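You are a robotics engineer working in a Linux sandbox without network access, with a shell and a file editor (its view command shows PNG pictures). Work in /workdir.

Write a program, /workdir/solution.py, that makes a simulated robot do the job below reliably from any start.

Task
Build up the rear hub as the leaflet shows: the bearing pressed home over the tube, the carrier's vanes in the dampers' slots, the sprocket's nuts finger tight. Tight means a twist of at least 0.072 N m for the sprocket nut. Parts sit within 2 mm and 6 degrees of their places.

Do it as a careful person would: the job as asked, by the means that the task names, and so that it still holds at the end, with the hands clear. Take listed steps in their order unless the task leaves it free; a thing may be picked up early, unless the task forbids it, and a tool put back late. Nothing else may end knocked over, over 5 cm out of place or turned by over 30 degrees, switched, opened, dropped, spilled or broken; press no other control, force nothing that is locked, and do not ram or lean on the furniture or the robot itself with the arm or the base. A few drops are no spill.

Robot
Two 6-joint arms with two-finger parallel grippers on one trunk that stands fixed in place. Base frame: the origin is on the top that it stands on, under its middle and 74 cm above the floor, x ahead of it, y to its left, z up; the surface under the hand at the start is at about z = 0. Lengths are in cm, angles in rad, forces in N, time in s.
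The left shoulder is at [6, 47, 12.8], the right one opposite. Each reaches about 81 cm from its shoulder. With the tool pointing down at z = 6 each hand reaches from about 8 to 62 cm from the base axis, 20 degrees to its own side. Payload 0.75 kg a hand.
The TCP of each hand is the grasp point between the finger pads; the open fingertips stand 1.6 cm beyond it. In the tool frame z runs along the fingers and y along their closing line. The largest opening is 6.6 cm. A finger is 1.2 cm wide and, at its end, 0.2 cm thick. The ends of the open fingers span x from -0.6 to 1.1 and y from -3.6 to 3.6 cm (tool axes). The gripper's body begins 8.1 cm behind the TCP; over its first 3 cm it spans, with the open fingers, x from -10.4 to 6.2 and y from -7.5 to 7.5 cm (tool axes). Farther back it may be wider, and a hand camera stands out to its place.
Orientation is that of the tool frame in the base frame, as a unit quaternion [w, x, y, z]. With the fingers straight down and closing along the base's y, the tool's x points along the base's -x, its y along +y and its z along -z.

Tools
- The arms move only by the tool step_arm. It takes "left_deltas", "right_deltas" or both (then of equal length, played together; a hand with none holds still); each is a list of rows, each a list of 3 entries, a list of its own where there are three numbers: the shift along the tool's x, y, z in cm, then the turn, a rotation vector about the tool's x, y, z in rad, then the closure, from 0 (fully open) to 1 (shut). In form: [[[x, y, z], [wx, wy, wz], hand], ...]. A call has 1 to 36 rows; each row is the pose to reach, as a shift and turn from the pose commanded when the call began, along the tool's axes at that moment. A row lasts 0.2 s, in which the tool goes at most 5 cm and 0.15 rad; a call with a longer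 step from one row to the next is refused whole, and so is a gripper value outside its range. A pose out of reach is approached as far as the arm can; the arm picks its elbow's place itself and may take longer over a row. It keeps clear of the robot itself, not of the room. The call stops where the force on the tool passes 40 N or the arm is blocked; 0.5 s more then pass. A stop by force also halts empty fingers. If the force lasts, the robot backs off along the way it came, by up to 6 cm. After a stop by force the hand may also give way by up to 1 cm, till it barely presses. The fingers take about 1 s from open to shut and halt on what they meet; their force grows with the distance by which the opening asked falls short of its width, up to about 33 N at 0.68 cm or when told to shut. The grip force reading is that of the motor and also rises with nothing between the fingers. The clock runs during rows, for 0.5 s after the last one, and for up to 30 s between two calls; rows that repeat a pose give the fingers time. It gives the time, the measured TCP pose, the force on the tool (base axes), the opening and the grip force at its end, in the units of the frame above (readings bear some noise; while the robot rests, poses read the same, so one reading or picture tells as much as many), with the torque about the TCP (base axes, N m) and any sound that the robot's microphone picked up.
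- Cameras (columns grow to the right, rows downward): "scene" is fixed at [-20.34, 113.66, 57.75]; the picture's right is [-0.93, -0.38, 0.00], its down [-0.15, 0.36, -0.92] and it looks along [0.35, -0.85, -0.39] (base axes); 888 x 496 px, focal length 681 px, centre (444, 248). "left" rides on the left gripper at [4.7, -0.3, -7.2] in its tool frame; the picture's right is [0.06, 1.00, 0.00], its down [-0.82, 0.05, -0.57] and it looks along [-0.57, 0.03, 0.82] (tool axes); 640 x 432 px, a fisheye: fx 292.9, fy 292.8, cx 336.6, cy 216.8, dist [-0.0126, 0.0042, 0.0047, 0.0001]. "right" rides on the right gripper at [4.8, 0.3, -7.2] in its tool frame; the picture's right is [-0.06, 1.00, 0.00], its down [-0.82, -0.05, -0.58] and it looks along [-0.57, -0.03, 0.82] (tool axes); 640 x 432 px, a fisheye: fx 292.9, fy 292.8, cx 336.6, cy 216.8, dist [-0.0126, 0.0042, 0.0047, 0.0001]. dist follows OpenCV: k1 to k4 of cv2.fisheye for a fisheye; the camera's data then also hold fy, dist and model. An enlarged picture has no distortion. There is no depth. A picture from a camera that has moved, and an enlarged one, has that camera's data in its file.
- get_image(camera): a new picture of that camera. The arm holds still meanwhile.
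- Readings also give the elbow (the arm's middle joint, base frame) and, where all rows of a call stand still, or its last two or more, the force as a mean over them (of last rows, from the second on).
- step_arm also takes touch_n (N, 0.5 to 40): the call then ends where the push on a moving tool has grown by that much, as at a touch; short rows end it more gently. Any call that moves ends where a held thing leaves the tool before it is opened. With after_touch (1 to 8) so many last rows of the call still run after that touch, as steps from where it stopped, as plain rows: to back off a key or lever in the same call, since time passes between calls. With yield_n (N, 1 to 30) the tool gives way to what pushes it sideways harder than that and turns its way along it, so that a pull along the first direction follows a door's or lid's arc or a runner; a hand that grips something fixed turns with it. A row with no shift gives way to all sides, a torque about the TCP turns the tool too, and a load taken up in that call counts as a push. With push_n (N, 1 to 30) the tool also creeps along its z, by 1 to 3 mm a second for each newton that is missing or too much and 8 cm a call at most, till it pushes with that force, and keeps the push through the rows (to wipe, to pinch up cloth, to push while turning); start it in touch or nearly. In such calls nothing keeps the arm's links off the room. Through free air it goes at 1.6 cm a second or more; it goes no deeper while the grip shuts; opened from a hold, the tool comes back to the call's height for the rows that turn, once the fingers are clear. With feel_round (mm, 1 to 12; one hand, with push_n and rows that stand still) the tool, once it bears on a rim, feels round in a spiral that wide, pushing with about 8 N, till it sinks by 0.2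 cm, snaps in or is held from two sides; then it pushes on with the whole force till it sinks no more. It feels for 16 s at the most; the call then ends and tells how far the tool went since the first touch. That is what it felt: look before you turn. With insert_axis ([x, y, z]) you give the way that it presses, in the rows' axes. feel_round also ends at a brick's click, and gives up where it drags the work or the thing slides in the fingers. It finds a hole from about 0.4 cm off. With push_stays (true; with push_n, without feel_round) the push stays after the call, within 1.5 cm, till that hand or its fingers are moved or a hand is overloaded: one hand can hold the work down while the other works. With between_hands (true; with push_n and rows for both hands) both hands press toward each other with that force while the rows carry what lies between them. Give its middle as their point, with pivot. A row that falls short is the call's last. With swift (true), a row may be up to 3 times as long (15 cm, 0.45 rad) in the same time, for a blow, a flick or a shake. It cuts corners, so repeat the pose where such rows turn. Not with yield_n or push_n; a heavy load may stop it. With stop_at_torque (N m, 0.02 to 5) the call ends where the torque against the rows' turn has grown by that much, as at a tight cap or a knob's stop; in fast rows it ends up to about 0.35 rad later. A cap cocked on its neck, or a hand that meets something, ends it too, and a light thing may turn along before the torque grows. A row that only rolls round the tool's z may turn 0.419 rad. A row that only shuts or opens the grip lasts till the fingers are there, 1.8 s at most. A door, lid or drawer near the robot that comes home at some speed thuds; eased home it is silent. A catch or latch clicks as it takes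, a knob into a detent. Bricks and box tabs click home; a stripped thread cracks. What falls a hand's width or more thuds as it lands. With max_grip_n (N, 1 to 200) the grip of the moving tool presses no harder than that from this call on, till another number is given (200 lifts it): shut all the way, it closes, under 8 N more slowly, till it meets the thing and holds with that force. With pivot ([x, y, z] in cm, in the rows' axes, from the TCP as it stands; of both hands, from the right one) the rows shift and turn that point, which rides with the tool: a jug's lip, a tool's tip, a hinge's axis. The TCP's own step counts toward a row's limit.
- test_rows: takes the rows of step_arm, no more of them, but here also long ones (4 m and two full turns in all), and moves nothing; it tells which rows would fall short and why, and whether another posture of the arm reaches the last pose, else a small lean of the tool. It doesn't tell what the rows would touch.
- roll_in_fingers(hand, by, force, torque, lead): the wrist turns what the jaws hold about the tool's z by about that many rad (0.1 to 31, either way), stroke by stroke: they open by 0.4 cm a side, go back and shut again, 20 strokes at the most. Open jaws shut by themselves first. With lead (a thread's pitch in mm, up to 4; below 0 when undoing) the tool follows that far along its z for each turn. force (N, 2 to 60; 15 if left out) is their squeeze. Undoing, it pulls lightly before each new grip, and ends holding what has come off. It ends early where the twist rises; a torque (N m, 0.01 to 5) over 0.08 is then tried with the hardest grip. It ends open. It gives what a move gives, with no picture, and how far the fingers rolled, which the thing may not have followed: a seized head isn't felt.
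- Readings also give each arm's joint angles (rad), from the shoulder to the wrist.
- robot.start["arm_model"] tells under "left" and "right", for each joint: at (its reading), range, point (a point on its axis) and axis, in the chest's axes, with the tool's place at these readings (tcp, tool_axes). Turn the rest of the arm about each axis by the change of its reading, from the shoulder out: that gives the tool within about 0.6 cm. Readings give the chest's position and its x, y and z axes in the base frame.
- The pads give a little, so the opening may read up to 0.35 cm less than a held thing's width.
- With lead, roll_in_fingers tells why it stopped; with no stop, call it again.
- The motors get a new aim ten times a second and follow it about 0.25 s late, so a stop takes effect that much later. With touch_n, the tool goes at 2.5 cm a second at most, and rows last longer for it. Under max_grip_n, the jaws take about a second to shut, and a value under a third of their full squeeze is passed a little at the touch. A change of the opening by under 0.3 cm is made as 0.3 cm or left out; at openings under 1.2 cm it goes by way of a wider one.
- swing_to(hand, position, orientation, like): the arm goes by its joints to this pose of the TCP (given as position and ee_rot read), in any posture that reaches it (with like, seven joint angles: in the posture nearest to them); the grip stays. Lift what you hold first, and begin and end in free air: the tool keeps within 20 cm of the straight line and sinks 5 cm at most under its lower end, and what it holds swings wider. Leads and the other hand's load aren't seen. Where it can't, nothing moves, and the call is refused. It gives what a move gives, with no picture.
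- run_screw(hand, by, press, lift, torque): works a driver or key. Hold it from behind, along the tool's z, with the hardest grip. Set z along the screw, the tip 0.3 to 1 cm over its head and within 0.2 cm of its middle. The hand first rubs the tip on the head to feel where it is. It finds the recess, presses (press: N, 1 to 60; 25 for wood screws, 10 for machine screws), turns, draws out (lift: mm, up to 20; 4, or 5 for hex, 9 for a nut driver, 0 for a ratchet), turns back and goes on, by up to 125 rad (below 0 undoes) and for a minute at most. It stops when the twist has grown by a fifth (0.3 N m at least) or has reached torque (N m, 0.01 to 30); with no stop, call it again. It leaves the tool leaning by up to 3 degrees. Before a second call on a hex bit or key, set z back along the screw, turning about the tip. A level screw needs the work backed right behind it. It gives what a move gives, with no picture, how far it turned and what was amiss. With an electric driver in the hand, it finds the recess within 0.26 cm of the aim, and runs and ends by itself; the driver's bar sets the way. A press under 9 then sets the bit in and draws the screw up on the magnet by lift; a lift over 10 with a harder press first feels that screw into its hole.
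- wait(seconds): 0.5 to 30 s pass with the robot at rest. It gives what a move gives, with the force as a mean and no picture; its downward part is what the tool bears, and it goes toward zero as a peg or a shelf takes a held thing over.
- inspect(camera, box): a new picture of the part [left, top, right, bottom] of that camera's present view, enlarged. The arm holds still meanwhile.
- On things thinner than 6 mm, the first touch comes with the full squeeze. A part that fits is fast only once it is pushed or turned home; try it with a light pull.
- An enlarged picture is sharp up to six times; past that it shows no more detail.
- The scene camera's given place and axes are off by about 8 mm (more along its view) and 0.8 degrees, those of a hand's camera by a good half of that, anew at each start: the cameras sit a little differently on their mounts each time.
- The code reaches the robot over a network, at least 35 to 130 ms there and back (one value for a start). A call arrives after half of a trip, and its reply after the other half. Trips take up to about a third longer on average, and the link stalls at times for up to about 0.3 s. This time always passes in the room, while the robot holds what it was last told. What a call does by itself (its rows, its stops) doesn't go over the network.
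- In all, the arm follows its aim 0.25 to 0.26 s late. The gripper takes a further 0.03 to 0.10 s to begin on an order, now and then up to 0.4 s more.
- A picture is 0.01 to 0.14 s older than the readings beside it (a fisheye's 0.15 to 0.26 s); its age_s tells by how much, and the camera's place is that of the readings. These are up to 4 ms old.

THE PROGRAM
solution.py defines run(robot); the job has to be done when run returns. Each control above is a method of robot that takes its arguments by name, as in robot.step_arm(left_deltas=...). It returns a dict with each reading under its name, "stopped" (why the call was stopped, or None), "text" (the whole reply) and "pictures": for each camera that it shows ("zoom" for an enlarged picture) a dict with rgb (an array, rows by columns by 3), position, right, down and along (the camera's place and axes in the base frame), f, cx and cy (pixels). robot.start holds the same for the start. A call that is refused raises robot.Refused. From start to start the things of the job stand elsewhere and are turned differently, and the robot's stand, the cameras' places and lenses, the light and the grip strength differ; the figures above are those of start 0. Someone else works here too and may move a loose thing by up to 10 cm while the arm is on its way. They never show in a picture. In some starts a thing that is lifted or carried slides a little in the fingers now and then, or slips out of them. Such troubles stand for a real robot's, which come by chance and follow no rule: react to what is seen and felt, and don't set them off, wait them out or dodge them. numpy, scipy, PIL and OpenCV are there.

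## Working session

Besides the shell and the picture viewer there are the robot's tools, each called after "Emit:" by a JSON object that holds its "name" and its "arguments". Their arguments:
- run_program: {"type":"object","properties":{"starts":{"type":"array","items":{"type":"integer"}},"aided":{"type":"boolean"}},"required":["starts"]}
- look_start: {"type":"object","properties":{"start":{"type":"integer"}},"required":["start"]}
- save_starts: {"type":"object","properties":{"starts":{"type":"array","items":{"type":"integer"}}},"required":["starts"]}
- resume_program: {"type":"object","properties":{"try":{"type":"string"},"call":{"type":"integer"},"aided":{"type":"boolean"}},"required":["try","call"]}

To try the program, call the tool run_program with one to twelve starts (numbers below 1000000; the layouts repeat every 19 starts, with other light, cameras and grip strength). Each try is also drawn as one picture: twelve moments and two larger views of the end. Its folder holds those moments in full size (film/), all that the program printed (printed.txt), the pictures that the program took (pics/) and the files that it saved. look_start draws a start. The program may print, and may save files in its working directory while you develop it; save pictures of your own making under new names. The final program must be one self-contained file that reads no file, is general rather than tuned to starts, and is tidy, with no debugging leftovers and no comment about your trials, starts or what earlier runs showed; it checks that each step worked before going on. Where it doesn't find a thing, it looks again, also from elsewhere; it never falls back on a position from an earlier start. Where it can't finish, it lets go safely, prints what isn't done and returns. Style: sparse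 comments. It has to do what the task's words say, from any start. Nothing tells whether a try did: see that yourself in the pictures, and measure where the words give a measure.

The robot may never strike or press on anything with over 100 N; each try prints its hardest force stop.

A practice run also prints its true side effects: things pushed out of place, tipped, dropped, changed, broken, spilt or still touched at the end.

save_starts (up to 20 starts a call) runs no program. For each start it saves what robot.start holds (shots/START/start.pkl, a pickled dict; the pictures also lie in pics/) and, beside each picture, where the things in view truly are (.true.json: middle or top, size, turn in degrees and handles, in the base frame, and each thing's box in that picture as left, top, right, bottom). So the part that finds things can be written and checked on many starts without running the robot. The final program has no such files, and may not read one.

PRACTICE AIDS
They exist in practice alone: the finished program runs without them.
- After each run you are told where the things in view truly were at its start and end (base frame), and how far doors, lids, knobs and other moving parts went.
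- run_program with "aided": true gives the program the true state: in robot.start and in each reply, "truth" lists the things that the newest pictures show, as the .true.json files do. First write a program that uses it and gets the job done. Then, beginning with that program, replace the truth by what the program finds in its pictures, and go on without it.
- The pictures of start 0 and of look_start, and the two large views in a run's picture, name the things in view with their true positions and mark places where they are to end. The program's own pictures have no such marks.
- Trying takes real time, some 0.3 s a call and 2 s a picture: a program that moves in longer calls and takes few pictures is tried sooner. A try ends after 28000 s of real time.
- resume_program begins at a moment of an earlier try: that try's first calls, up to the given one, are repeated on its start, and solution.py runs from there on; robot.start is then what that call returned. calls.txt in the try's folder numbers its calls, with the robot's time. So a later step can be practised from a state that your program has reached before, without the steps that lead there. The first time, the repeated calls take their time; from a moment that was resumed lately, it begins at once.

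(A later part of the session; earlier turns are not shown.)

```bash
cd /workdir && cat src/a_geom.py src/b_view.py
```

```text
"""Builds up a rear hub: tube, bearing, four dampers, carrier, sprocket, four nuts. Lengths in cm."""
import cv2
import numpy as np
from scipy.optimize import least_squares
from scipy.spatial.transform import Rotation

PI = np.pi
norm, inv = np.linalg.norm, np.linalg.inv


# ---------------------------------------------------------------- geometry

def rot(vector):
    return cv2.Rodrigues(np.array(vector, float))[0]


def rotvec(R):
    return Rotation.from_matrix(R[:3, :3]).as_rotvec()


def frame(p=(0, 0, 0), R=None):
    T = np.eye(4)
    T[:3, 3] = p
    if R is not None:
        T[:3, :3] = R
    return T


def upright(x=0.0, y=0.0, z=0.0, yaw=0.0):
    return frame((x, y, z), rot((0, 0, yaw)))


def nudge(d):
    return frame(d[3:], rot(d[:3]))


def offset(A, B):
    """Turn and shift that take frame A to frame B, in A's axes."""
    D = inv(A) @ B
    return np.r_[rotvec(D), D[:3, 3]]


def put(T, points):
    return np.asarray(points, float) @ T[:3, :3].T + T[:3, 3]


def wrap(angle, period=2 * PI):
    return (angle + period / 2) % period - period / 2


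def heading(T):
    return np.arctan2(T[1, 0], T[0, 0])


def tilt(T):
    return np.arccos(min(1.0, T[2, 2]))


def levelled(T, z=None):
    return upright(T[0, 3], T[1, 3], T[2, 3] if z is None else z, heading(T))


def apart(A, B):
    return norm(A[:2, 3] - B[:2, 3])


def polar(r, angle):
    return np.array([r * np.cos(angle), r * np.sin(angle)])


# ---------------------------------------------------------------- shapes of the parts

def arc(r, z, n, centre=(0, 0), span=PI):
    a = ((np.arange(n) + 0.5) / n * 2 - 1) * span
    return np.c_[centre[0] + r * np.cos(a), centre[1] + r * np.sin(a), 0 * a + z, -np.sin(a), np.cos(a), 0 * a]


def line(a, b, n):
    a, b = np.array(a, float), np.array(b, float)
    along = a + ((np.arange(n) + 0.5) / n)[:, None] * (b - a)
    return np.c_[along, np.tile((b - a) / norm(b - a), (n, 1))]


def around(edges, n, first=0.0):
    E = np.vstack(edges)
    turns = [rot((0, 0, first + 2 * PI * i / n)) for i in range(n)]
    return [np.c_[E[:, :3] @ R.T, E[:, 3:] @ R.T] for R in turns]


class Shape:
    """Edge samples (place, tangent), upright cylinders seen by their outline, and a height map."""
    CELL = 0.04

    def __init__(self, name, fold, radius, height, edges, relief, posts=()):
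        self.name, self.fold, self.radius, self.height = name, fold, radius, height
        self.edges, self.posts = np.vstack(edges), posts
        self.level = np.percentile(self.edges[:, 2], 65)
        self.half = int(radius / self.CELL) + 6
        x, y = np.meshgrid(*[np.arange(-self.half, self.half + 1) * self.CELL] * 2, indexing='ij')
        self.relief = cv2.erode(relief(x, y, np.hypot(x, y)).astype(np.float32), np.ones((3, 3), np.uint8))

    def samples(self, eye):
        edges = [self.edges]
        for centre, r, z0, z1, n in self.posts:
            d = eye[:2] - centre
            if norm(d) > 1.5 * r:
                for side in (-1, 1):
                    xy = centre + polar(r, np.arctan2(d[1], d[0]) + side * np.arccos(r / norm(d)))
                    edges.append(line((*xy, z0), (*xy, z1), n))
        return np.vstack(edges)

    def hides(self, points, eye):
        ray = eye - points
        ray /= norm(ray, axis=1)[:, None]
        rise = np.maximum(ray[:, 2], 0.2)
        first = np.maximum(0.12, -points[:, 2] / rise)
        last = np.maximum(first, (self.height - points[:, 2]) / rise)
        t = first[:, None] + (last - first)[:, None] * np.linspace(0, 1, 28) ** 1.5
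        Q = points[:, None] + ray[:, None] * t[..., None]
        i = np.clip(np.rint(Q[..., :2] / self.CELL).astype(int) + self.half, 0, 2 * self.half)
        top = self.relief[i[..., 0], i[..., 1]]
        return ((top > 0) & (Q[..., 2] < top - 0.07)).any(1)


BOSS_TOP, SEAT, RIM, POCKET = 7.05, 5.85, 6.0, 4.6
PLATE, STEP, STUD_TOP, BOLT_CIRCLE = 2.3, 3.1, 4.4, 4.5
STUDS = [polar(BOLT_CIRCLE, PI / 4 + k * PI / 2) for k in range(4)]
DAMPER_AXIS = 3.85
DAMPER_BLOCK = np.array([(-1.36, 0.5), (1.87, 0.5), (1.6, 1.82), (1.03, 3.0), (0.42, 3.8), (-1.83, 1.56)])


def off_stud(x, y):
    return np.hypot(abs(x) - STUDS[0][0], abs(y) - STUDS[0][1])


def make_hub():
    edges = [arc(6.4, RIM, 72), arc(5.79, RIM, 72), arc(2.4, BOSS_TOP, 40), arc(1.95, BOSS_TOP, 36),
             arc(0.945, 5.7, 24), arc(1.1, SEAT, 16), arc(1.88, SEAT, 20), arc(7.2, 4.41, 72), arc(5.79, POCKET, 40)]
    edges += around([line((2.6, s, 5.94), (5.6, s, 5.94), 8) for s in (-0.245, 0.245)], 4, PI / 4)
    edges += around([arc(0.16, 4.41, 4, (6.82, 0))], 20)

    def relief(x, y, r):
        rib = np.minimum(abs(x - y), abs(x + y)) < 0.35
        return np.select([r < 0.95, r < 1.9, r < 2.4, (r < 5.8) & rib, r < 5.8, r < 6.4, r < 7.2],
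                         [1, SEAT, BOSS_TOP, 5.95, POCKET, RIM, 4.4], 0)
    return Shape('hub', 4, 7.2, BOSS_TOP, edges, relief)


def make_tube():
    edges = [arc(0.595, 4.8, 24), arc(0.725, 4.8, 16), arc(0.825, 4.7, 24), arc(0.825, 0.1, 20)]
    return Shape('tube', 0, 0.825, 4.8, edges, lambda x, y, r: ((r > 0.6) & (r < 0.825)) * 4.72,
                 [(np.zeros(2), 0.825, 0.2, 4.6, 16)])


def make_bearing():
    edges = [arc(1.545, 1.2, 48), arc(0.888, 1.2, 36), arc(1.84, 1.11, 36), arc(1.84, 0.06, 36), arc(0.595, 1.11, 20)]
    return Shape('bearing', 0, 1.85, 1.2, edges, lambda x, y, r: ((r > 0.6) & (r < 1.85)) * 1.15,
                 [(np.zeros(2), 1.84, 0.15, 1.05, 4)])


def make_damper():
    edges = []
    sides = list(zip(DAMPER_BLOCK, np.roll(DAMPER_BLOCK, -1, 0)))
    for flip in ((1, 1), (1, -1)):
        for a, b in sides:
            trim = 0.15 * (b - a) / norm(b - a)
            edges += [line((*(a + trim) * flip, z), (*(b - trim) * flip, z), int(norm(b - a) * 3.5) + 1)
                      for z in (0.06, 2.33)]

    def relief(x, y, r):
        block = np.all([(b[0] - a[0]) * (abs(y) - a[1]) > (b[1] - a[1]) * (x - a[0]) for a, b in sides], 0)
        return np.select([block, (abs(y) < 0.6) & (x > -1.05) & (x < 1.5)], [2.35, 0.4], 0)
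    return Shape('damper', 1, 3.9, 2.4, edges, relief)


def make_carrier():
    edges = [arc(6.4, PLATE - 0.1, 90), arc(6.4, 0.63, 72), arc(2.71, STEP, 32), arc(2.85, PLATE + 0.02, 32),
             arc(1.7, 4.6, 32), arc(1.8, STEP, 24), arc(0.63, 4.6, 24)]
    edges += [arc(r, z, 12, c) for c in STUDS for r, z in ((0.29, STUD_TOP), (0.39, PLATE))]
    posts = [(c, 0.39, PLATE + 0.1, STUD_TOP - 0.15, 9) for c in STUDS] + [(np.zeros(2), 1.8, STEP, 4.5, 5)]

    def relief(x, y, r):
        return np.select([r < 0.63, r < 1.8, r < 2.85, off_stud(x, y) < 0.39, r < 6.4],
                         [2, 4.55, STEP - 0.05, STUD_TOP - 0.05, PLATE - 0.05], 0)
    return Shape('carrier', 4, 6.4, 4.6, edges, relief, posts)


def make_sprocket():
    edges, w = [], 0.417
    for z, n in ((0.6, 2), (0.0, 1)):
        window = [arc(4.03, z, 4 * n, span=w), arc(5.98, z, 6 * n, span=w)]
        window += [line((*polar(4.1, s), z), (*polar(5.9, s), z), 3 * n) for s in (-w, w)]
        edges += [arc(2.895, z, 24 * n)] + around(window, 4) + [arc(0.455, z, 6 * n, c) for c in STUDS]
    edges += around([line((7.21, 0.29 * s, 0.6), (7.55, 0.11 * s, 0.6), 1) for s in (-1, 1)], 36)
    edges += around([line((6.905, -0.05, 0.6), (6.905, 0.05, 0.6), 1)], 36, PI / 36)

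    def relief(x, y, r):
        a = np.arctan2(y, x)
        window = (abs(wrap(a, PI / 2)) < w) & (r > 4.03) & (r < 5.98)
        rim = 6.9 + 0.7 * np.clip(1.15 - abs(wrap(a, PI / 18)) / 0.062, 0, 1)
        return ((r > 2.9) & (r < rim) & ~window & (off_stud(x, y) > 0.455)) * 0.6
    return Shape('sprocket', 4, 7.6, 0.6, edges, relief)


def make_nut():
    edges = [arc(0.428, 1.05, 30), arc(0.845, 0.1, 30)]
    edges += around([line((0.65, -0.32, 1.05), (0.65, 0.32, 1.05), 6), line((0.65, 0.375, 0.35), (0.65, 0.375, 1), 3)], 6)

    def relief(x, y, r):
        return np.select([r < 0.43, r * np.cos(wrap(np.arctan2(y, x), PI / 3)) < 0.65, r < 0.85], [0, 1.05, 0.1], 0)
    return Shape('nut', 6, 0.85, 1.05, edges, relief)


HUB, TUBE, BEARING, DAMPER = make_hub(), make_tube(), make_bearing(), make_damper()
CARRIER, SPROCKET, NUT = make_carrier(), make_sprocket(), make_nut()


# ---------------------------------------------------------------- pictures

class View:
    """One picture. Poses in it are in the camera's frame; `told` is where the camera is said to be."""

    def __init__(self, picture):
        self.rgb = picture['rgb']
        self.size = np.array(self.rgb.shape[1::-1])
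        self.f = np.array([picture['f'], picture.get('fy', picture['f'])])
        self.centre = np.array([picture['cx'], picture['cy']]) - 0.5
        self.dist = picture['dist'] if picture.get('model') == 'fisheye' else None
        U, _, V = np.linalg.svd(np.array([picture['right'], picture['down'], picture['along']]).T)
        self.told = self.pose = frame(picture['position'], U @ V)
        tone = np.sqrt(self.rgb.astype(np.float32))
        self.tone = cv2.GaussianBlur(tone * float(180 / max(np.percentile(tone[::8, ::8], 75), 6)), (0, 0), 0.9)
        self.free = np.ones(self.rgb.shape[:2], np.uint8)
        if self.dist is not None:
            v, u = np.indices(self.free.shape)
            self.free[np.hypot(u - self.centre[0], v - self.centre[1]) > 1.06 * self.f[0]] = 0

    def pixels(self, P):
        if self.dist is None:
            return P[..., :2] / np.maximum(P[..., 2:], 0.1) * self.f + self.centre
        r = norm(P[..., :2], axis=-1, keepdims=True) + 1e-9
        theta = np.minimum(np.arctan2(r, P[..., 2:]), 1.5)
        return P[..., :2] / r * theta * np.polyval([*self.dist[::-1], 1], theta ** 2) * self.f + self.centre

    def rays(self, uv):
        xy = (np.asarray(uv, float) - self.centre) / self.f
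        if self.dist is not None:
            r = theta = norm(xy, axis=-1, keepdims=True) + 1e-9
            for _ in range(4):
                theta = r / np.polyval([*self.dist[::-1], 1], theta ** 2)
            return np.concatenate([xy / r * np.sin(theta), np.cos(theta)], -1)
        return np.concatenate([xy, np.ones_like(xy[..., :1])], -1)

    def shows(self, uv):
        i = np.clip(np.rint(uv).astype(int), 0, self.size - 1)
        return (uv > 3).all(-1) & (uv < self.size - 4).all(-1) & (self.free[i[..., 1], i[..., 0]] > 0)

    def block(self, points, margin=3):
        uv = np.clip(self.pixels(points), -3000, 3000).astype(np.int32)
        hull = cv2.convexHull(uv)
        cv2.fillConvexPoly(self.free, hull, 0)
        cv2.polylines(self.free, [hull], True, 0, 2 * margin)

    @staticmethod
    def unhidden(shape, C, E, others):
        for other, D in [(shape, C), *others]:
            E = E[~other.hides(put(inv(D) @ C, E[:, :3]), inv(D)[:3, 3])]
        return E

    def outline(self, shape, C, others=()):
        """The visible edge samples of a shape at C: places on the shape, pixels, unit normals."""
        E = shape.samples(inv(C)[:3, 3])
        E = self.unhidden(shape, C, E[self.shows(self.pixels(put(C, E[:, :3])))], others)
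        uv = self.pixels(put(C, E[:, :3]))
        t = self.pixels(put(C, E[:, :3] + 0.01 * E[:, 3:])) - uv
        t /= norm(t, axis=1)[:, None] + 1e-12
        return E[:, :3], uv, t[:, ::-1] * (-1, 1)

    def edges(self, uv, normal, reach):
        """For each sample, how far along its normal the likeliest edge lies, and how strong it is."""
        k = np.arange(-int(2 * reach + 2), int(2 * reach + 2) + 1.0)
        profile = 0
        for side in (-1.5, 0, 1.5):
            q = uv[:, None] + normal[:, None] * k[:, None] + side * normal[:, None, ::-1] * (1, -1)
            profile = profile + cv2.remap(self.tone, q.astype(np.float32), None, cv2.INTER_LINEAR,
                                          borderMode=cv2.BORDER_REPLICATE) / 3
        g = norm(profile[:, 2:] - profile[:, :-2], axis=2)
        a, b, c, k = g[:, :-2], g[:, 1:-1], g[:, 2:], k[2:-2]
        merit = np.minimum(b, 25) ** 0.7 * ((b > a) & (b >= c)) * np.exp(-0.5 * (k / reach) ** 2)
        i, j = np.arange(len(g)), merit.argmax(1)
        a, b, c = a[i, j], b[i, j], c[i, j]
        shift = k[j] + np.clip(0.5 * (a - c) / np.minimum(a - 2 * b + c, -1e-6), -1, 1)
        return shift, np.clip((b - 3) / 9, 0, 1) * (merit[i, j] > 0)

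    def slopes(self, C, P, uv, normal):
        """How the samples move along their normals with a turn and shift of the shape."""
        g = np.stack([((self.pixels(put(C, P + 0.01 * e)) - uv) * normal).sum(1) / 0.01 for e in np.eye(3)], 1)
        return np.c_[np.cross(P, g), g]

    def fit(self, shape, C, expected, sigma, others=(), reaches=(7, 5, 3, 2, 1.5)):
        """Settles the shape's edges on the picture's, with `expected` +- `sigma` as what is known before."""
        prior = np.diag(1 / np.square(sigma))
        for reach in reaches:
            P, uv, normal = self.outline(shape, C, others)
            if len(P) < 12:
                return Match(C, 0.0, 0, prior * 0)
            shift, strength = self.edges(uv, normal, reach)
            J, step, known = self.slopes(C, P, uv, normal), np.zeros(6), offset(C, expected)
            for scale in (1.0, 0.6, 0.35, 0.3):
                w = strength / (1 + ((shift - J @ step) / (scale * reach)) ** 2)
                w = w / (0.25 + 0.004 * len(P))
                info = J.T @ (J * w[:, None])
                step = np.linalg.solve(info + prior, J.T @ (w * shift) + prior @ known)
            C = C @ nudge(step)
        agree = strength * np.exp(-0.5 * ((shift - J @ step) / 0.9) ** 2)
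        return Match(C, float(agree.mean()), len(P), info)

    def seek(self, shape, C, spread, turns=(0.0,), others=(), count=2):
        """The likeliest poses within `spread` of C, found by sliding the outline over the picture seen square on."""
        eye = inv(C)[:3, 3]
        cell = max(min(0.2, shape.radius / 11), norm(eye) / self.f[0], spread / 170)
        n, outlines = int(np.ceil(spread / cell)), []
        for turn in turns:
            T = upright(yaw=turn)
            E = self.unhidden(shape, C @ T, shape.samples(put(inv(T), eye)), others)
            ends = [put(T, P) - eye for P in (E[:, :3], E[:, :3] + 0.01 * E[:, 3:])]
            a, b = (eye[:2] + P[:, :2] * (shape.level - eye[2]) / np.minimum(P[:, 2:], -1) for P in ends)
            kinds = np.rint(np.arctan2(*(b - a).T[::-1]) / PI * 8 + 4).astype(int) % 8
            near = norm(a, axis=1) < shape.radius + 2 * shape.height + 3
            outlines.append(np.c_[kinds, np.rint(a / cell).astype(int)][near])
        m = max(abs(outline[:, 1:]).max(initial=1) for outline in outlines)
        maps = self.edge_maps(C @ upright(z=shape.level), cell, n + m)
        votes = np.zeros((len(turns), 2 * n + 1, 2 * n + 1), np.float32)
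        for tally, outline in zip(votes, outlines):
            for kind, u, v in outline + (0, m, m):
                tally += maps[kind, v:v + 2 * n + 1, u:u + 2 * n + 1]
            tally /= len(outline) + 5
        best, found = votes.max(0), []
        for _ in range(count):
            v, u = np.unravel_index(best.argmax(), best.shape)
            found.append(C @ upright((u - n) * cell, (v - n) * cell, 0, turns[votes[:, v, u].argmax()]))
            cv2.circle(best, (int(u), int(v)), max(3, int(min(spread / 5, shape.radius / 2) / cell)), -1e6, -1)
        return found

    def edge_maps(self, C, cell, n):
        """How clearly an edge of each of eight directions shows, over a square of the plane of C."""
        steps = (np.arange(4 * n + 2) / 2 - n - 0.25) * cell
        uv = self.pixels(C[:3, 3] + steps[:, None, None] * C[:3, 1] + steps[:, None] * C[:3, 0]).astype(np.float32)
        flat, free = (cv2.resize(cv2.remap(image, uv, None, cv2.INTER_LINEAR), (2 * n + 1, 2 * n + 1),
                                 interpolation=cv2.INTER_AREA) for image in (self.tone, self.free.astype(np.float32)))
        gx, gy = cv2.Sobel(flat, -1, 1, 0) / 8, cv2.Sobel(flat, -1, 0, 1) / 8
        xx, xy, yy = (gx * gx).sum(2), (gx * gy).sum(2), (gy * gy).sum(2)
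        power = np.array([xx * c * c + 2 * xy * c * s + yy * s * s for c, s in polar(1, np.arange(8) * PI / 8).T.tolist()])
        top = power.max(0) + 1e-6
        maps = (power / top) ** 2 / (1 + 5 / np.sqrt(top)) * cv2.erode((free > 0.99).astype(np.uint8), None)
        maps -= 0.7 * maps.mean(0)
        return np.array([cv2.GaussianBlur(m, (0, 0), 0.7) for m in maps])


class Match:
    def __init__(self, pose, score, samples, info):
        self.pose, self.score, self.samples, self.info = pose, score, samples, info
```

```bash
cd /workdir && cat src/c_kin.py src/d_arm.py src/e_cal.py src/h_bench.py
```

```text
# ---------------------------------------------------------------- the arms
# A "hand" frame has its origin between the fingertips, z up along the fingers, x away from the camera.

TIP = frame((0, 0, 1.6), np.diag([-1.0, 1.0, -1.0]))


def about_y(a):
    c, s = np.cos(a), np.sin(a)
    return np.array([[c, 0, s], [0, 1, 0], [-s, 0, c]])


def about_z(a):
    c, s = np.cos(a), np.sin(a)
    return np.array([[c, -s, 0], [s, c, 0], [0, 0, 1]])


def leaning(angle, towards=0.0):
    """The fingers point that far from straight down, towards a heading."""
    return frame(R=about_z(towards) @ about_y(-angle) @ about_z(-towards))


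def raised(T, dz):
    return frame((0, 0, dz)) @ T


def at_height(T, z):
    return raised(T, z - T[2, 3])


def finger_edges(width):
    edges = []
    for s in (-1, 1):
        y = width / 2 - 0.01
        edges += [line((-0.72, s * y, 0), (0.08, s * y, 0), 10),
                  line((0.216, s * (y + 0.01), 0.1), (1.453, s * (y + 0.357), 3.5), 24),
                  line((-0.861, s * (y + 0.259), 0.2), (-1.323, s * (y + 1.273), 2.5), 20)]
    return Shape('fingers', 1, 1.5, 0.0, edges, lambda x, y, r: 0 * r)


def finger_body(width, side):
    corners = [(-0.9, 0, 0), (0.2, 0, 0), (-0.9, 0.2, 0), (0.2, 0.2, 0), (2.2, 0.55, 5.5), (-1.3, 0.3, 2.5),
               (-1.4, 1.35, 2.5), (-1.9, 2.9, 5.5), (-1.9, 0.55, 5.5), (2.2, 3.5, 5.5)]
    return (np.array(corners) + (0, width / 2, 0)) * (1, side, 1)


class Linkage:
    """Joints: waist, upper arm from upright, elbow, forearm roll, wrist bend, wrist roll."""
    LOW = np.array([-2.9, -1.2, 0.5, -1.5, 0.25, -2.85])
    HIGH = np.array([2.9, 1.35, 2.85, 1.5, 2.13, 2.85])

    def __init__(self, model, chest):
        points = np.array(model['point'])
        self.shoulder = points[1] + chest
        self.upper, self.fore = norm(points[3] - points[1]), norm(points[5] - points[3])
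        self.palm = norm(model['tcp'] - points[5]) + TIP[2, 3]

    def hand(self, q):
        waist = about_z(q[0])
        fore = waist @ about_y(q[1] + q[2])
        R = fore @ about_z(q[3]) @ about_y(q[4]) @ about_z(q[5])
        p = self.upper * (waist @ about_y(q[1]))[:, 2] + self.fore * fore[:, 2] + self.palm * R[:, 2]
        return frame(self.shoulder + p, R @ TIP[:3, :3])

    def joints(self, H):
        w = H[:3, 3] + self.palm * H[:3, 2] - self.shoulder
        a, b = self.upper, self.fore
        elbow = np.arccos(np.clip((w @ w - a * a - b * b) / (2 * a * b), -1, 1))
        waist = np.arctan2(w[1], w[0])
        upper = np.arctan2(norm(w[:2]), w[2]) - np.arctan2(b * np.sin(elbow), a + b * np.cos(elbow))
        R = (about_z(waist) @ about_y(upper + elbow)).T @ H[:3, :3] @ TIP[:3, :3]
        return np.array([waist, upper, elbow, np.arctan2(R[1, 2], R[0, 2]), np.arccos(np.clip(R[2, 2], -1, 1)),
                         np.arctan2(R[2, 1], -R[2, 0])])

    def course(self, H):
        """Bearing, range and height from the shoulder, then lean and twist: blends of these stay in reach."""
        d = H[:3, 3] - self.shoulder
        bearing = np.arctan2(d[1], d[0])
        R = about_z(-bearing) @ H[:3, :3]
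        lean = np.array([-R[1, 2], R[0, 2], 0]) / np.sinc(tilt(R) / PI)
        return np.array([bearing, norm(d[:2]), d[2], lean[0], lean[1], heading(rot(-lean) @ R)])

    def on_course(self, c):
        return frame(self.shoulder + (*polar(c[1], c[0]), c[2]), about_z(c[0]) @ rot((c[3], c[4], 0)) @ about_z(c[5]))


class Arm:
    """One arm, steered by where its hand truly is: the joints' zero errors and their play are allowed for."""
    PLAY = np.array([2.5, 12, 7.5, 2, 2, 2]) / 1000
    OPEN = 6.6

    def __init__(self, robot, side):
        self.robot, self.side = robot, side
        self.links = Linkage(robot.start['arm_model'][side], robot.start['chest position'])
        self.zero, self.slack, self.closure = np.zeros(6), np.zeros(6), 0.0
        self.load = self.held = None
        self.parked = False
        self.note(robot.start)
        self.lens = View(robot.start['pictures'][side])
        self.mount = self.nominal_mount = inv(self.hand) @ self.lens.told

    def note(self, reply):
        w, x, y, z = reply[self.side + '_ee_rot']
        tool = frame(reply[self.side + '_position'], Rotation.from_quat([x, y, z, w]).as_matrix())
        self.q = self.links.joints(tool @ TIP)
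        self.width, self.force = reply[self.side + '_width'], np.array(reply[self.side + '_contact_force'])
        self.reply, self.stopped = reply, reply.get('stopped')

    @property
    def hand(self):
        return self.links.hand(self.q + self.zero)

    def camera(self, q):
        return self.links.hand(q + self.zero) @ self.mount

    def reaches(self, H):
        q = self.links.joints(H) - self.zero
        return bool(((q > self.links.LOW) & (q < self.links.HIGH)).all())

    def bearing(self, T):
        return self.links.course(T)[0]

    def span(self, T):
        return norm(T[:2, 3] - self.links.shoulder[:2])

    def path(self, start, goal, pace):
        a, b = self.links.course(start), self.links.course(goal)
        d = b - a
        travel = norm([d[0] * max(a[1], b[1]), d[1], d[2]])
        turn = norm(d[3:5]) + abs(d[0] + d[5])
        n = max(travel / pace, turn / 0.13)
        ramp = np.r_[0.35, 0.7] if n > 3 else np.zeros(0)
        steps = np.r_[ramp, np.ones(int(np.ceil(max(n - 2 * ramp.sum(), 1)))), ramp[::-1]]
        return [self.links.on_course(a + d * t) for t in np.cumsum(steps) / steps.sum()]

    def follow(self, poses, hold=1, **options):
        """Plays hand poses as rows, each joint being led by its play in the direction that it moves."""
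        for i in range(0, len(poses), 21):
            before = turned = self.q
            slack, rows = self.slack, []
            origin = last = self.links.hand(before + slack) @ TIP
            for H in poses[i:i + 21]:
                aim = self.links.joints(H) - self.zero
                moves = abs(aim - turned) > self.PLAY / 5 + 0.0005
                slack, turned = np.where(moves, np.sign(aim - turned) * self.PLAY, slack), np.where(moves, aim, turned)
                step = offset(last, self.links.hand(aim + slack) @ TIP)
                n = int(max(norm(step[:3]) / 0.145, norm(step[3:]) / 4.8)) + 1
                rows += [offset(origin, last @ nudge(step * (k + 1) / n)) for k in range(n)]
                last = last @ nudge(step)
            self.send((rows + rows[-1:] * hold)[:36], **options)
            moved = abs(self.q - before) > 0.003
            self.slack = np.where(moved, slack, np.clip(aim + slack - self.q, -self.PLAY, self.PLAY))
            if self.stopped:
                return False
        return True

    def send(self, rows, **options):
        rows = [[list(map(float, r[3:])), list(map(float, r[:3])), self.closure] for r in rows]
        self.note(self.robot.step_arm(**{self.side + '_deltas': rows}, **options))

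    def move(self, *goals, pace=4.0, **options):
        poses = [self.hand]
        for goal in goals:
            poses += self.path(poses[-1], goal, pace)
        return self.follow(poses[1:], **options)

    def run_up(self, goal, share):
        """A pose from which every large joint goes one way to the goal, so that friction costs no accuracy."""
        return frame((*polar(0.25 * share, self.bearing(goal) + PI / 2), share)) @ goal

    def line_up(self, goal, point=(0, 0, 0), within=0.05):
        """Comes down to just over the goal, with a point of the hand right over its place."""
        self.move(self.run_up(goal, 2.6), pace=3, hold=0)
        self.move(raised(goal, 1.7), raised(goal, 0.7), pace=0.5)
        for _ in range(6):
            H = self.hand
            here, miss = put(H, point), put(goal, point) - put(H, point)
            if norm(miss[:2]) < within and miss[2] > -0.45:
                return True
            bend = np.clip(miss[:2] @ polar(1, self.bearing(H)), -0.15, 0.15) / self.links.palm
            drop = max(-miss[2], 0) * 0.4
            self.move(frame(here + (*miss[:2], -drop)) @ leaning(bend, self.bearing(H)) @ frame(-here) @ H, pace=0.5)
        return norm((put(goal, point) - put(self.hand, point))[:2]) < 2.5 * within

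    def sink(self, depth, pace=0.4, **options):
        return self.move(raised(self.hand, -depth), pace=pace, **options)

    def sink_to(self, z, within=0.08):
        """Goes straight down to a height without passing it; False if something is in the way."""
        for _ in range(5):
            left = self.hand[2, 3] - z
            if left < within or not self.sink(left - 0.15 * (left > 0.5)):
                break
        return self.hand[2, 3] - z < 2 * within

    def jaws(self, width, **options):
        self.closure = float(np.clip(1 - width / self.OPEN, 0, 1))
        self.send([np.zeros(6)], **options)

    def look(self, points=None, box=None):
        """An enlarged picture that takes in these places."""
        if box is None:
            uv = self.lens.pixels(put(inv(self.camera(self.q)), points))
            low, high = uv.min(0), uv.max(0)
            half = np.clip((high - low).max() / 2, 54, 214)
            middle = np.clip((low + high) / 2, half, self.lens.size - half)
            box = [*(middle - half), *(middle + half)]
        view = View(self.robot.inspect(camera=self.side, box=[int(v) for v in box])['pictures']['zoom'])
        view.arm, view.q, view.width = self, self.q, self.width
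        view.pose = self.camera(self.q)
        return view

    def mask_fingers(self, view):
        for side in (-1, 1):
            view.block(put(inv(self.mount), finger_body(view.width, side)))

    def find_mount(self):
        """Finds how the camera sits on the hand from pictures of the fingers."""
        views = []
        for width in (1.0, 3.6, self.OPEN):
            self.jaws(width)
            views.append((self.look(box=(186, 70, 486, 370)), finger_edges(self.width)))
        told, best = inv(self.nominal_mount), None
        for depth in (-1.4, -0.7, 0, 0.7, 1.4):
            view, shape = views[1]
            for C in view.seek(shape, frame((0, 0, depth)) @ told, 1.6):
                matches = [v.fit(s, C, C, [0.015] * 3 + [0.5] * 3, reaches=(12, 8, 5, 3, 2, 1.5)) for v, s in views]
                if best is None or sum(m.score for m in matches) > sum(m.score for m in best):
                    best = matches
        self.finger_matches = best
        info = sum(m.info for m in best) + np.diag([4e3] * 3 + [1] * 3)
        pull = sum(m.info @ offset(best[1].pose, m.pose) for m in best)
        self.mount = inv(best[1].pose @ nudge(np.linalg.solve(info, pull)))
        return min(m.score for m in best) > 0.4


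# ---------------------------------------------------------------- things and calibration

class Thing:
    def __init__(self, shape, pose):
        self.shape, self.pose, self.rest = shape, pose, pose[2, 3]

    @property
    def top(self):
        return self.pose[2, 3] + self.shape.height

    def bounds(self, margin=0.0):
        r = self.shape.radius + margin
        return put(self.pose, np.vstack([arc(r, z, 12)[:, :3] for z in (0, self.shape.height)]))


def weight(info, turn, shift):
    """Root of a match's information, capped by what the shapes and the arm's model are good for."""
    covariance = inv(info + 1e-6 * np.eye(6)) + np.diag([turn ** 2] * 3 + [shift ** 2] * 3)
    return np.linalg.cholesky(inv(covariance)).T


def calibrate(arms, sightings):
    """Finds the joints' zero errors and the cameras' mounts from (view, thing, match) of things at rest."""
    things = list({id(t): t for _, t, _ in sightings}.values())
    rests = [t.pose for t in things]
    usual = np.r_[0.012, 0.005, 0.005, 0.045, 0.045, 0.045, [0.009] * 3, 0.5, 0.5, 1.0]
    weights = [weight(m.info, 0.002, 0.03) for _, _, m in sightings]
    finger_weights = [[weight(m.info, 0.003, 0.03) for m in arm.finger_matches] for arm in arms]

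    def misfit(x):
        out = []
        for arm, own, roots in zip(arms, x[:12 * len(arms)].reshape(-1, 12), finger_weights):
            arm.zero, arm.mount = own[:6], arm.nominal_mount @ nudge(own[6:])
            out += [own / usual] + [W @ offset(m.pose, inv(arm.mount)) for m, W in zip(arm.finger_matches, roots)]
        for thing, rest, own in zip(things, rests, x[12 * len(arms):].reshape(-1, 3)):
            thing.pose = rest @ upright(own[0], own[1], 0, own[2])
        for (view, thing, match), W in zip(sightings, weights):
            miss = offset(match.pose, inv(view.arm.camera(view.q)) @ thing.pose)
            miss[2] = wrap(miss[2], 2 * PI / thing.shape.fold)
            out.append(W @ miss)
        return np.concatenate(out)

    x = np.concatenate([np.r_[arm.zero, offset(arm.nominal_mount, arm.mount)] for arm in arms] + [np.zeros(3 * len(things))])
    x = least_squares(misfit, x, loss='soft_l1', x_scale='jac', max_nfev=25).x
    x = least_squares(misfit, x, loss='cauchy', f_scale=2.5, x_scale='jac', max_nfev=15).x
    return norm(misfit(x)[-6 * len(sightings):].reshape(-1, 6), axis=1)


# ---------------------------------------------------------------- handling

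class Grip:
    """A way to hold a part: the hand's pose in the part's frame, the width held and the opening to come with."""

    def __init__(self, place, yaw, width, opening, lean=0.0, ahead=0.25):
        self.width, self.opening, self.lean = width, min(opening, Arm.OPEN), lean
        self.pose = upright(*place, yaw) @ leaning(lean) @ frame((ahead, 0, 0))


def grips_for(shape, lean):
    if shape is TUBE:
        return [Grip((0, 0, 3.4), 0, 1.65, 3.4, lean)]
    if shape is BEARING:
        return [Grip((0, 0, 0.5), 0, 3.7, 5.2, lean)]
    if shape is DAMPER:
        return [Grip((-0.14, 1.72 * s, 1.55), 0.443 * s + flip, 3.22, 4.8, lean) for s in (-1, 1) for flip in (0, PI)
                for flip in [flip + PI / 2]]
    if shape is CARRIER:
        return [Grip((0, 0, 3.35), k * PI / 12, 3.6, 5.0, lean) for k in range(6)]
    if shape is SPROCKET:
        return [Grip((3.46, 0, 0.08), s * PI / 2, 1.13, 2.0, lean) for s in (-1, 1)]
    if shape is NUT:
        return [Grip((0, 0, 0.36), PI / 2, 1.3, 2.8, lean, 0.25 * (lean != 0))]
    return [Grip((0, 0, 5.5), 0, 4.8, 6.2, lean)]


RAIL = np.array([(x, y, h) for x in (-3, 2.4) for y in (-7.5, -3.7, 0, 3.7, 7.5) for h in (9, 11)])
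HOUSING = np.array([(-6.4, y, h) for y in (-1.2, 1.2) for h in (7.8, 10.3)]
                   + [(x, y, h) for x in (7, 11.5) for y in (-2.3, 2.3) for h in (9.7, 15)]
                   + [(x, y, h) for x in (-3.3, 3.3) for y in (-3.3, 3.3) for h in (16, 24)])


def hand_points(width):
    fingers = [(x, s * y, h) for h in (0, 1.5, 3, 4.5, 6, 8) for x in (-0.9 - 0.22 * h, -0.3, 0.2 + 0.37 * h)
               for y in (width / 2, width / 2 + 0.3 + 0.46 * h) for s in (-1, 1)]
    return np.vstack([fingers, RAIL, HOUSING])


class Bench:
    """What is known of the table, and picking and placing on it."""

    def __init__(self, robot):
        self.robot = robot
        self.arms = [Arm(robot, side) for side in ('left', 'right')]
        self.things, self.leaflet = [], None

    def of(self, shape):
        return [thing for thing in self.things if thing.shape is shape]

    def standing(self, ignore=()):
        return [t for t in self.things if t not in ignore and all(t is not arm.load for arm in self.arms)]

    def off_fixtures(self, P, margin=1.5):
        """Whether these points keep off the leaflet and the robot's own stand."""
        if self.leaflet is not None:
            x, y, z = abs(put(inv(self.leaflet), P)).T
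            if ((x < 9.7 - 0.35 * z + margin) & (y < 21 + margin) & (z < 26.5 + margin)).any():
                return False
        if (norm(P[:, :2], axis=1) < np.where(P[:, 2] < 8, 5.5, 3.5)).any():
            return False
        return not any(((norm(P[:, :2] - arm.links.shoulder[:2], axis=1) < 8) & (P[:, 2] < 18)).any() for arm in self.arms)

    def crowding(self, P, ignore=()):
        """How far these points reach into the room kept round the other things."""
        worst = 0.0
        for thing in self.standing(ignore):
            inside = thing.shape.radius + 0.7 - norm(P[:, :2] - thing.pose[:2, 3], axis=1)
            worst = max(worst, np.minimum(inside, thing.top + 0.7 - P[:, 2]).max())
        return worst

    def effort(self, arm, H, grip, ignore=(), rise=3.5):
        """How awkward a pose of the hand is; infinite where it can't be taken."""
        if not (arm.reaches(H) and arm.reaches(raised(H, rise))):
            return np.inf
        P = put(H, hand_points(grip.opening))
        crowding = self.crowding(P, ignore)
        if crowding > 0.55 or not self.off_fixtures(P):
            return np.inf
        q = arm.links.joints(H)
        return 6 * crowding + 0.05 * q[5] ** 2 + 4 * max(0.8 - q[2], 0) + 4 * abs(grip.lean) + 2 * abs(q[3])

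    def easiest(self, arm, poses, grip, ignore=(), rise=3.5):
        return min(((self.effort(arm, pose @ grip.pose, grip, ignore, rise), pose) for pose in poses),
                   key=lambda entry: entry[0], default=(np.inf, None))

    def headroom(self, arm, H):
        """The height at which the hand passes safely over this spot."""
        girth, hang = 4.5, 0.0
        if arm.load:
            girth = max(girth, arm.load.shape.radius + norm(arm.held[:2, 3]))
            hang = H[2, 3] - put(H @ arm.held, arc(arm.load.shape.radius, 0, 8)[:, :3])[:, 2].min()
        tops = [t.top - max(0.0, apart(H, t.pose) - t.shape.radius - girth - 1) for t in self.standing()]
        return max(tops + [1.0]) + max(hang, 0) + 2

    def route(self, arm, *stops):
        poses = [stops[0]]
        for stop in stops[1:]:
            poses += arm.path(poses[-1], stop, 3.0 if arm.load else 4.0)
        return [at_height(H, max(H[2, 3], self.headroom(arm, H))) for H in poses]

    def travel(self, arm, goal, park_other=True):
        for other in self.arms:
            if park_other and other is not arm:
                self.park(other)
        start, P = arm.hand, hand_points(arm.width)
        poses = self.route(arm, start, goal)
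        for reach in (42, 34, 26):
            if all(self.off_fixtures(put(H, P), 1.0) for H in poses[2:-2]):
                break
            a, b = arm.links.course(start), arm.links.course(goal)
            a[1], b[1] = min(a[1], reach), min(b[1], reach)
            poses = self.route(arm, start, arm.links.on_course(a), arm.links.on_course(b), goal)
        arm.parked = False
        rise = arm.path(start, poses[0], 2.0) if poses[0][2, 3] > start[2, 3] + 0.2 else []
        fall = arm.path(poses[-1], goal, 2.0) if poses[-1][2, 3] > goal[2, 3] + 0.2 else []
        return arm.follow(rise + poses[1:] + fall)

    def park(self, arm):
        if not arm.parked:
            self.travel(arm, upright(27, 1.06 * arm.links.shoulder[1], 20), park_other=False)
            arm.parked = True

    def covers(self, view, but):
        """The other shapes as the camera has them."""
        poses = [(t.shape, t.pose) for t in self.standing([but]) if apart(t.pose, but.pose) < 16]
        C = [(shape, inv(view.pose) @ pose) for shape, pose in poses]
        if view.arm.load and view.arm.load is not but:
            C.append((view.arm.load.shape, inv(view.arm.mount) @ view.arm.held))
        return C

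    def sight(self, arm, thing, spread=1.0, view=None):
        """Looks where a resting thing is; the match, or None if it isn't there."""
        if view is None:
            view = arm.look(thing.bounds(spread + 0.3))
            arm.mask_fingers(view)
        shape, others = thing.shape, self.covers(view, thing)
        C = inv(view.pose) @ at_height(thing.pose, thing.rest)
        turns = np.arange(-2, 3) * 0.3 / shape.radius if shape.fold else (0.0,)
        starts = [C] + view.seek(shape, C, spread, turns, others)
        sigma = (0.006, 0.006, 0.2 if shape.fold else 0.01, 1, 1, 0.08)
        match = max((view.fit(shape, D, D, sigma, others) for D in starts), key=lambda m: m.score)
        self.last = view, match
        if match.score < 0.42:
            return None
        thing.pose = levelled(view.pose @ match.pose)
        return match

    def sight_load(self, arm):
        """Looks how the part sits in the fingers."""
        thing = arm.load
        thing.pose = arm.hand @ arm.held
        view = arm.look(thing.bounds(0.5))
        arm.mask_fingers(view)
        C = inv(arm.mount) @ arm.held
        sigma = (0.04, 0.04, 0.04 if thing.shape.fold else 0.01, 0.15, 0.15, 0.15)
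        match = max((view.fit(thing.shape, D, C, sigma, reaches=reaches) for D in [C]
                     for reaches in ((7, 5, 3, 2, 1.5), (18, 12, 8, 5, 3, 2, 1.5))), key=lambda m: m.score)
        self.last = view, match
        if match.score < 0.42:
            return None
        arm.held = arm.mount @ match.pose
        return match

    def pick(self, arm, thing, grip):
        shape = thing.shape
        over = shape.height - grip.pose[2, 3]
        arm.closure = 1 - grip.opening / arm.OPEN
        self.travel(arm, raised(thing.pose @ grip.pose, over + 2.8 + 0.6 * shape.radius))
        if not self.sight(arm, thing, 1.5):
            return False
        goal = thing.pose @ grip.pose
        arm.line_up(raised(goal, min(over, 0.4) if grip.opening - grip.width > 1.2 else over + 0.2), within=0.06)
        if not arm.sink_to(goal[2, 3]):
            return False
        arm.jaws(0)
        if abs(arm.width - grip.width) > 0.3:
            return False
        held = inv(arm.hand) @ thing.pose
        held[1, 3] = inv(grip.pose)[1, 3]
        arm.load, arm.held = thing, held
        return True

    def let_go(self, arm, gap, rise=3.0):
        thing = arm.load
        thing.pose = levelled(arm.hand @ arm.held, thing.rest)
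        arm.load = None
        arm.jaws(arm.width + gap)
        arm.move(raised(arm.hand, rise), pace=1.5)
```

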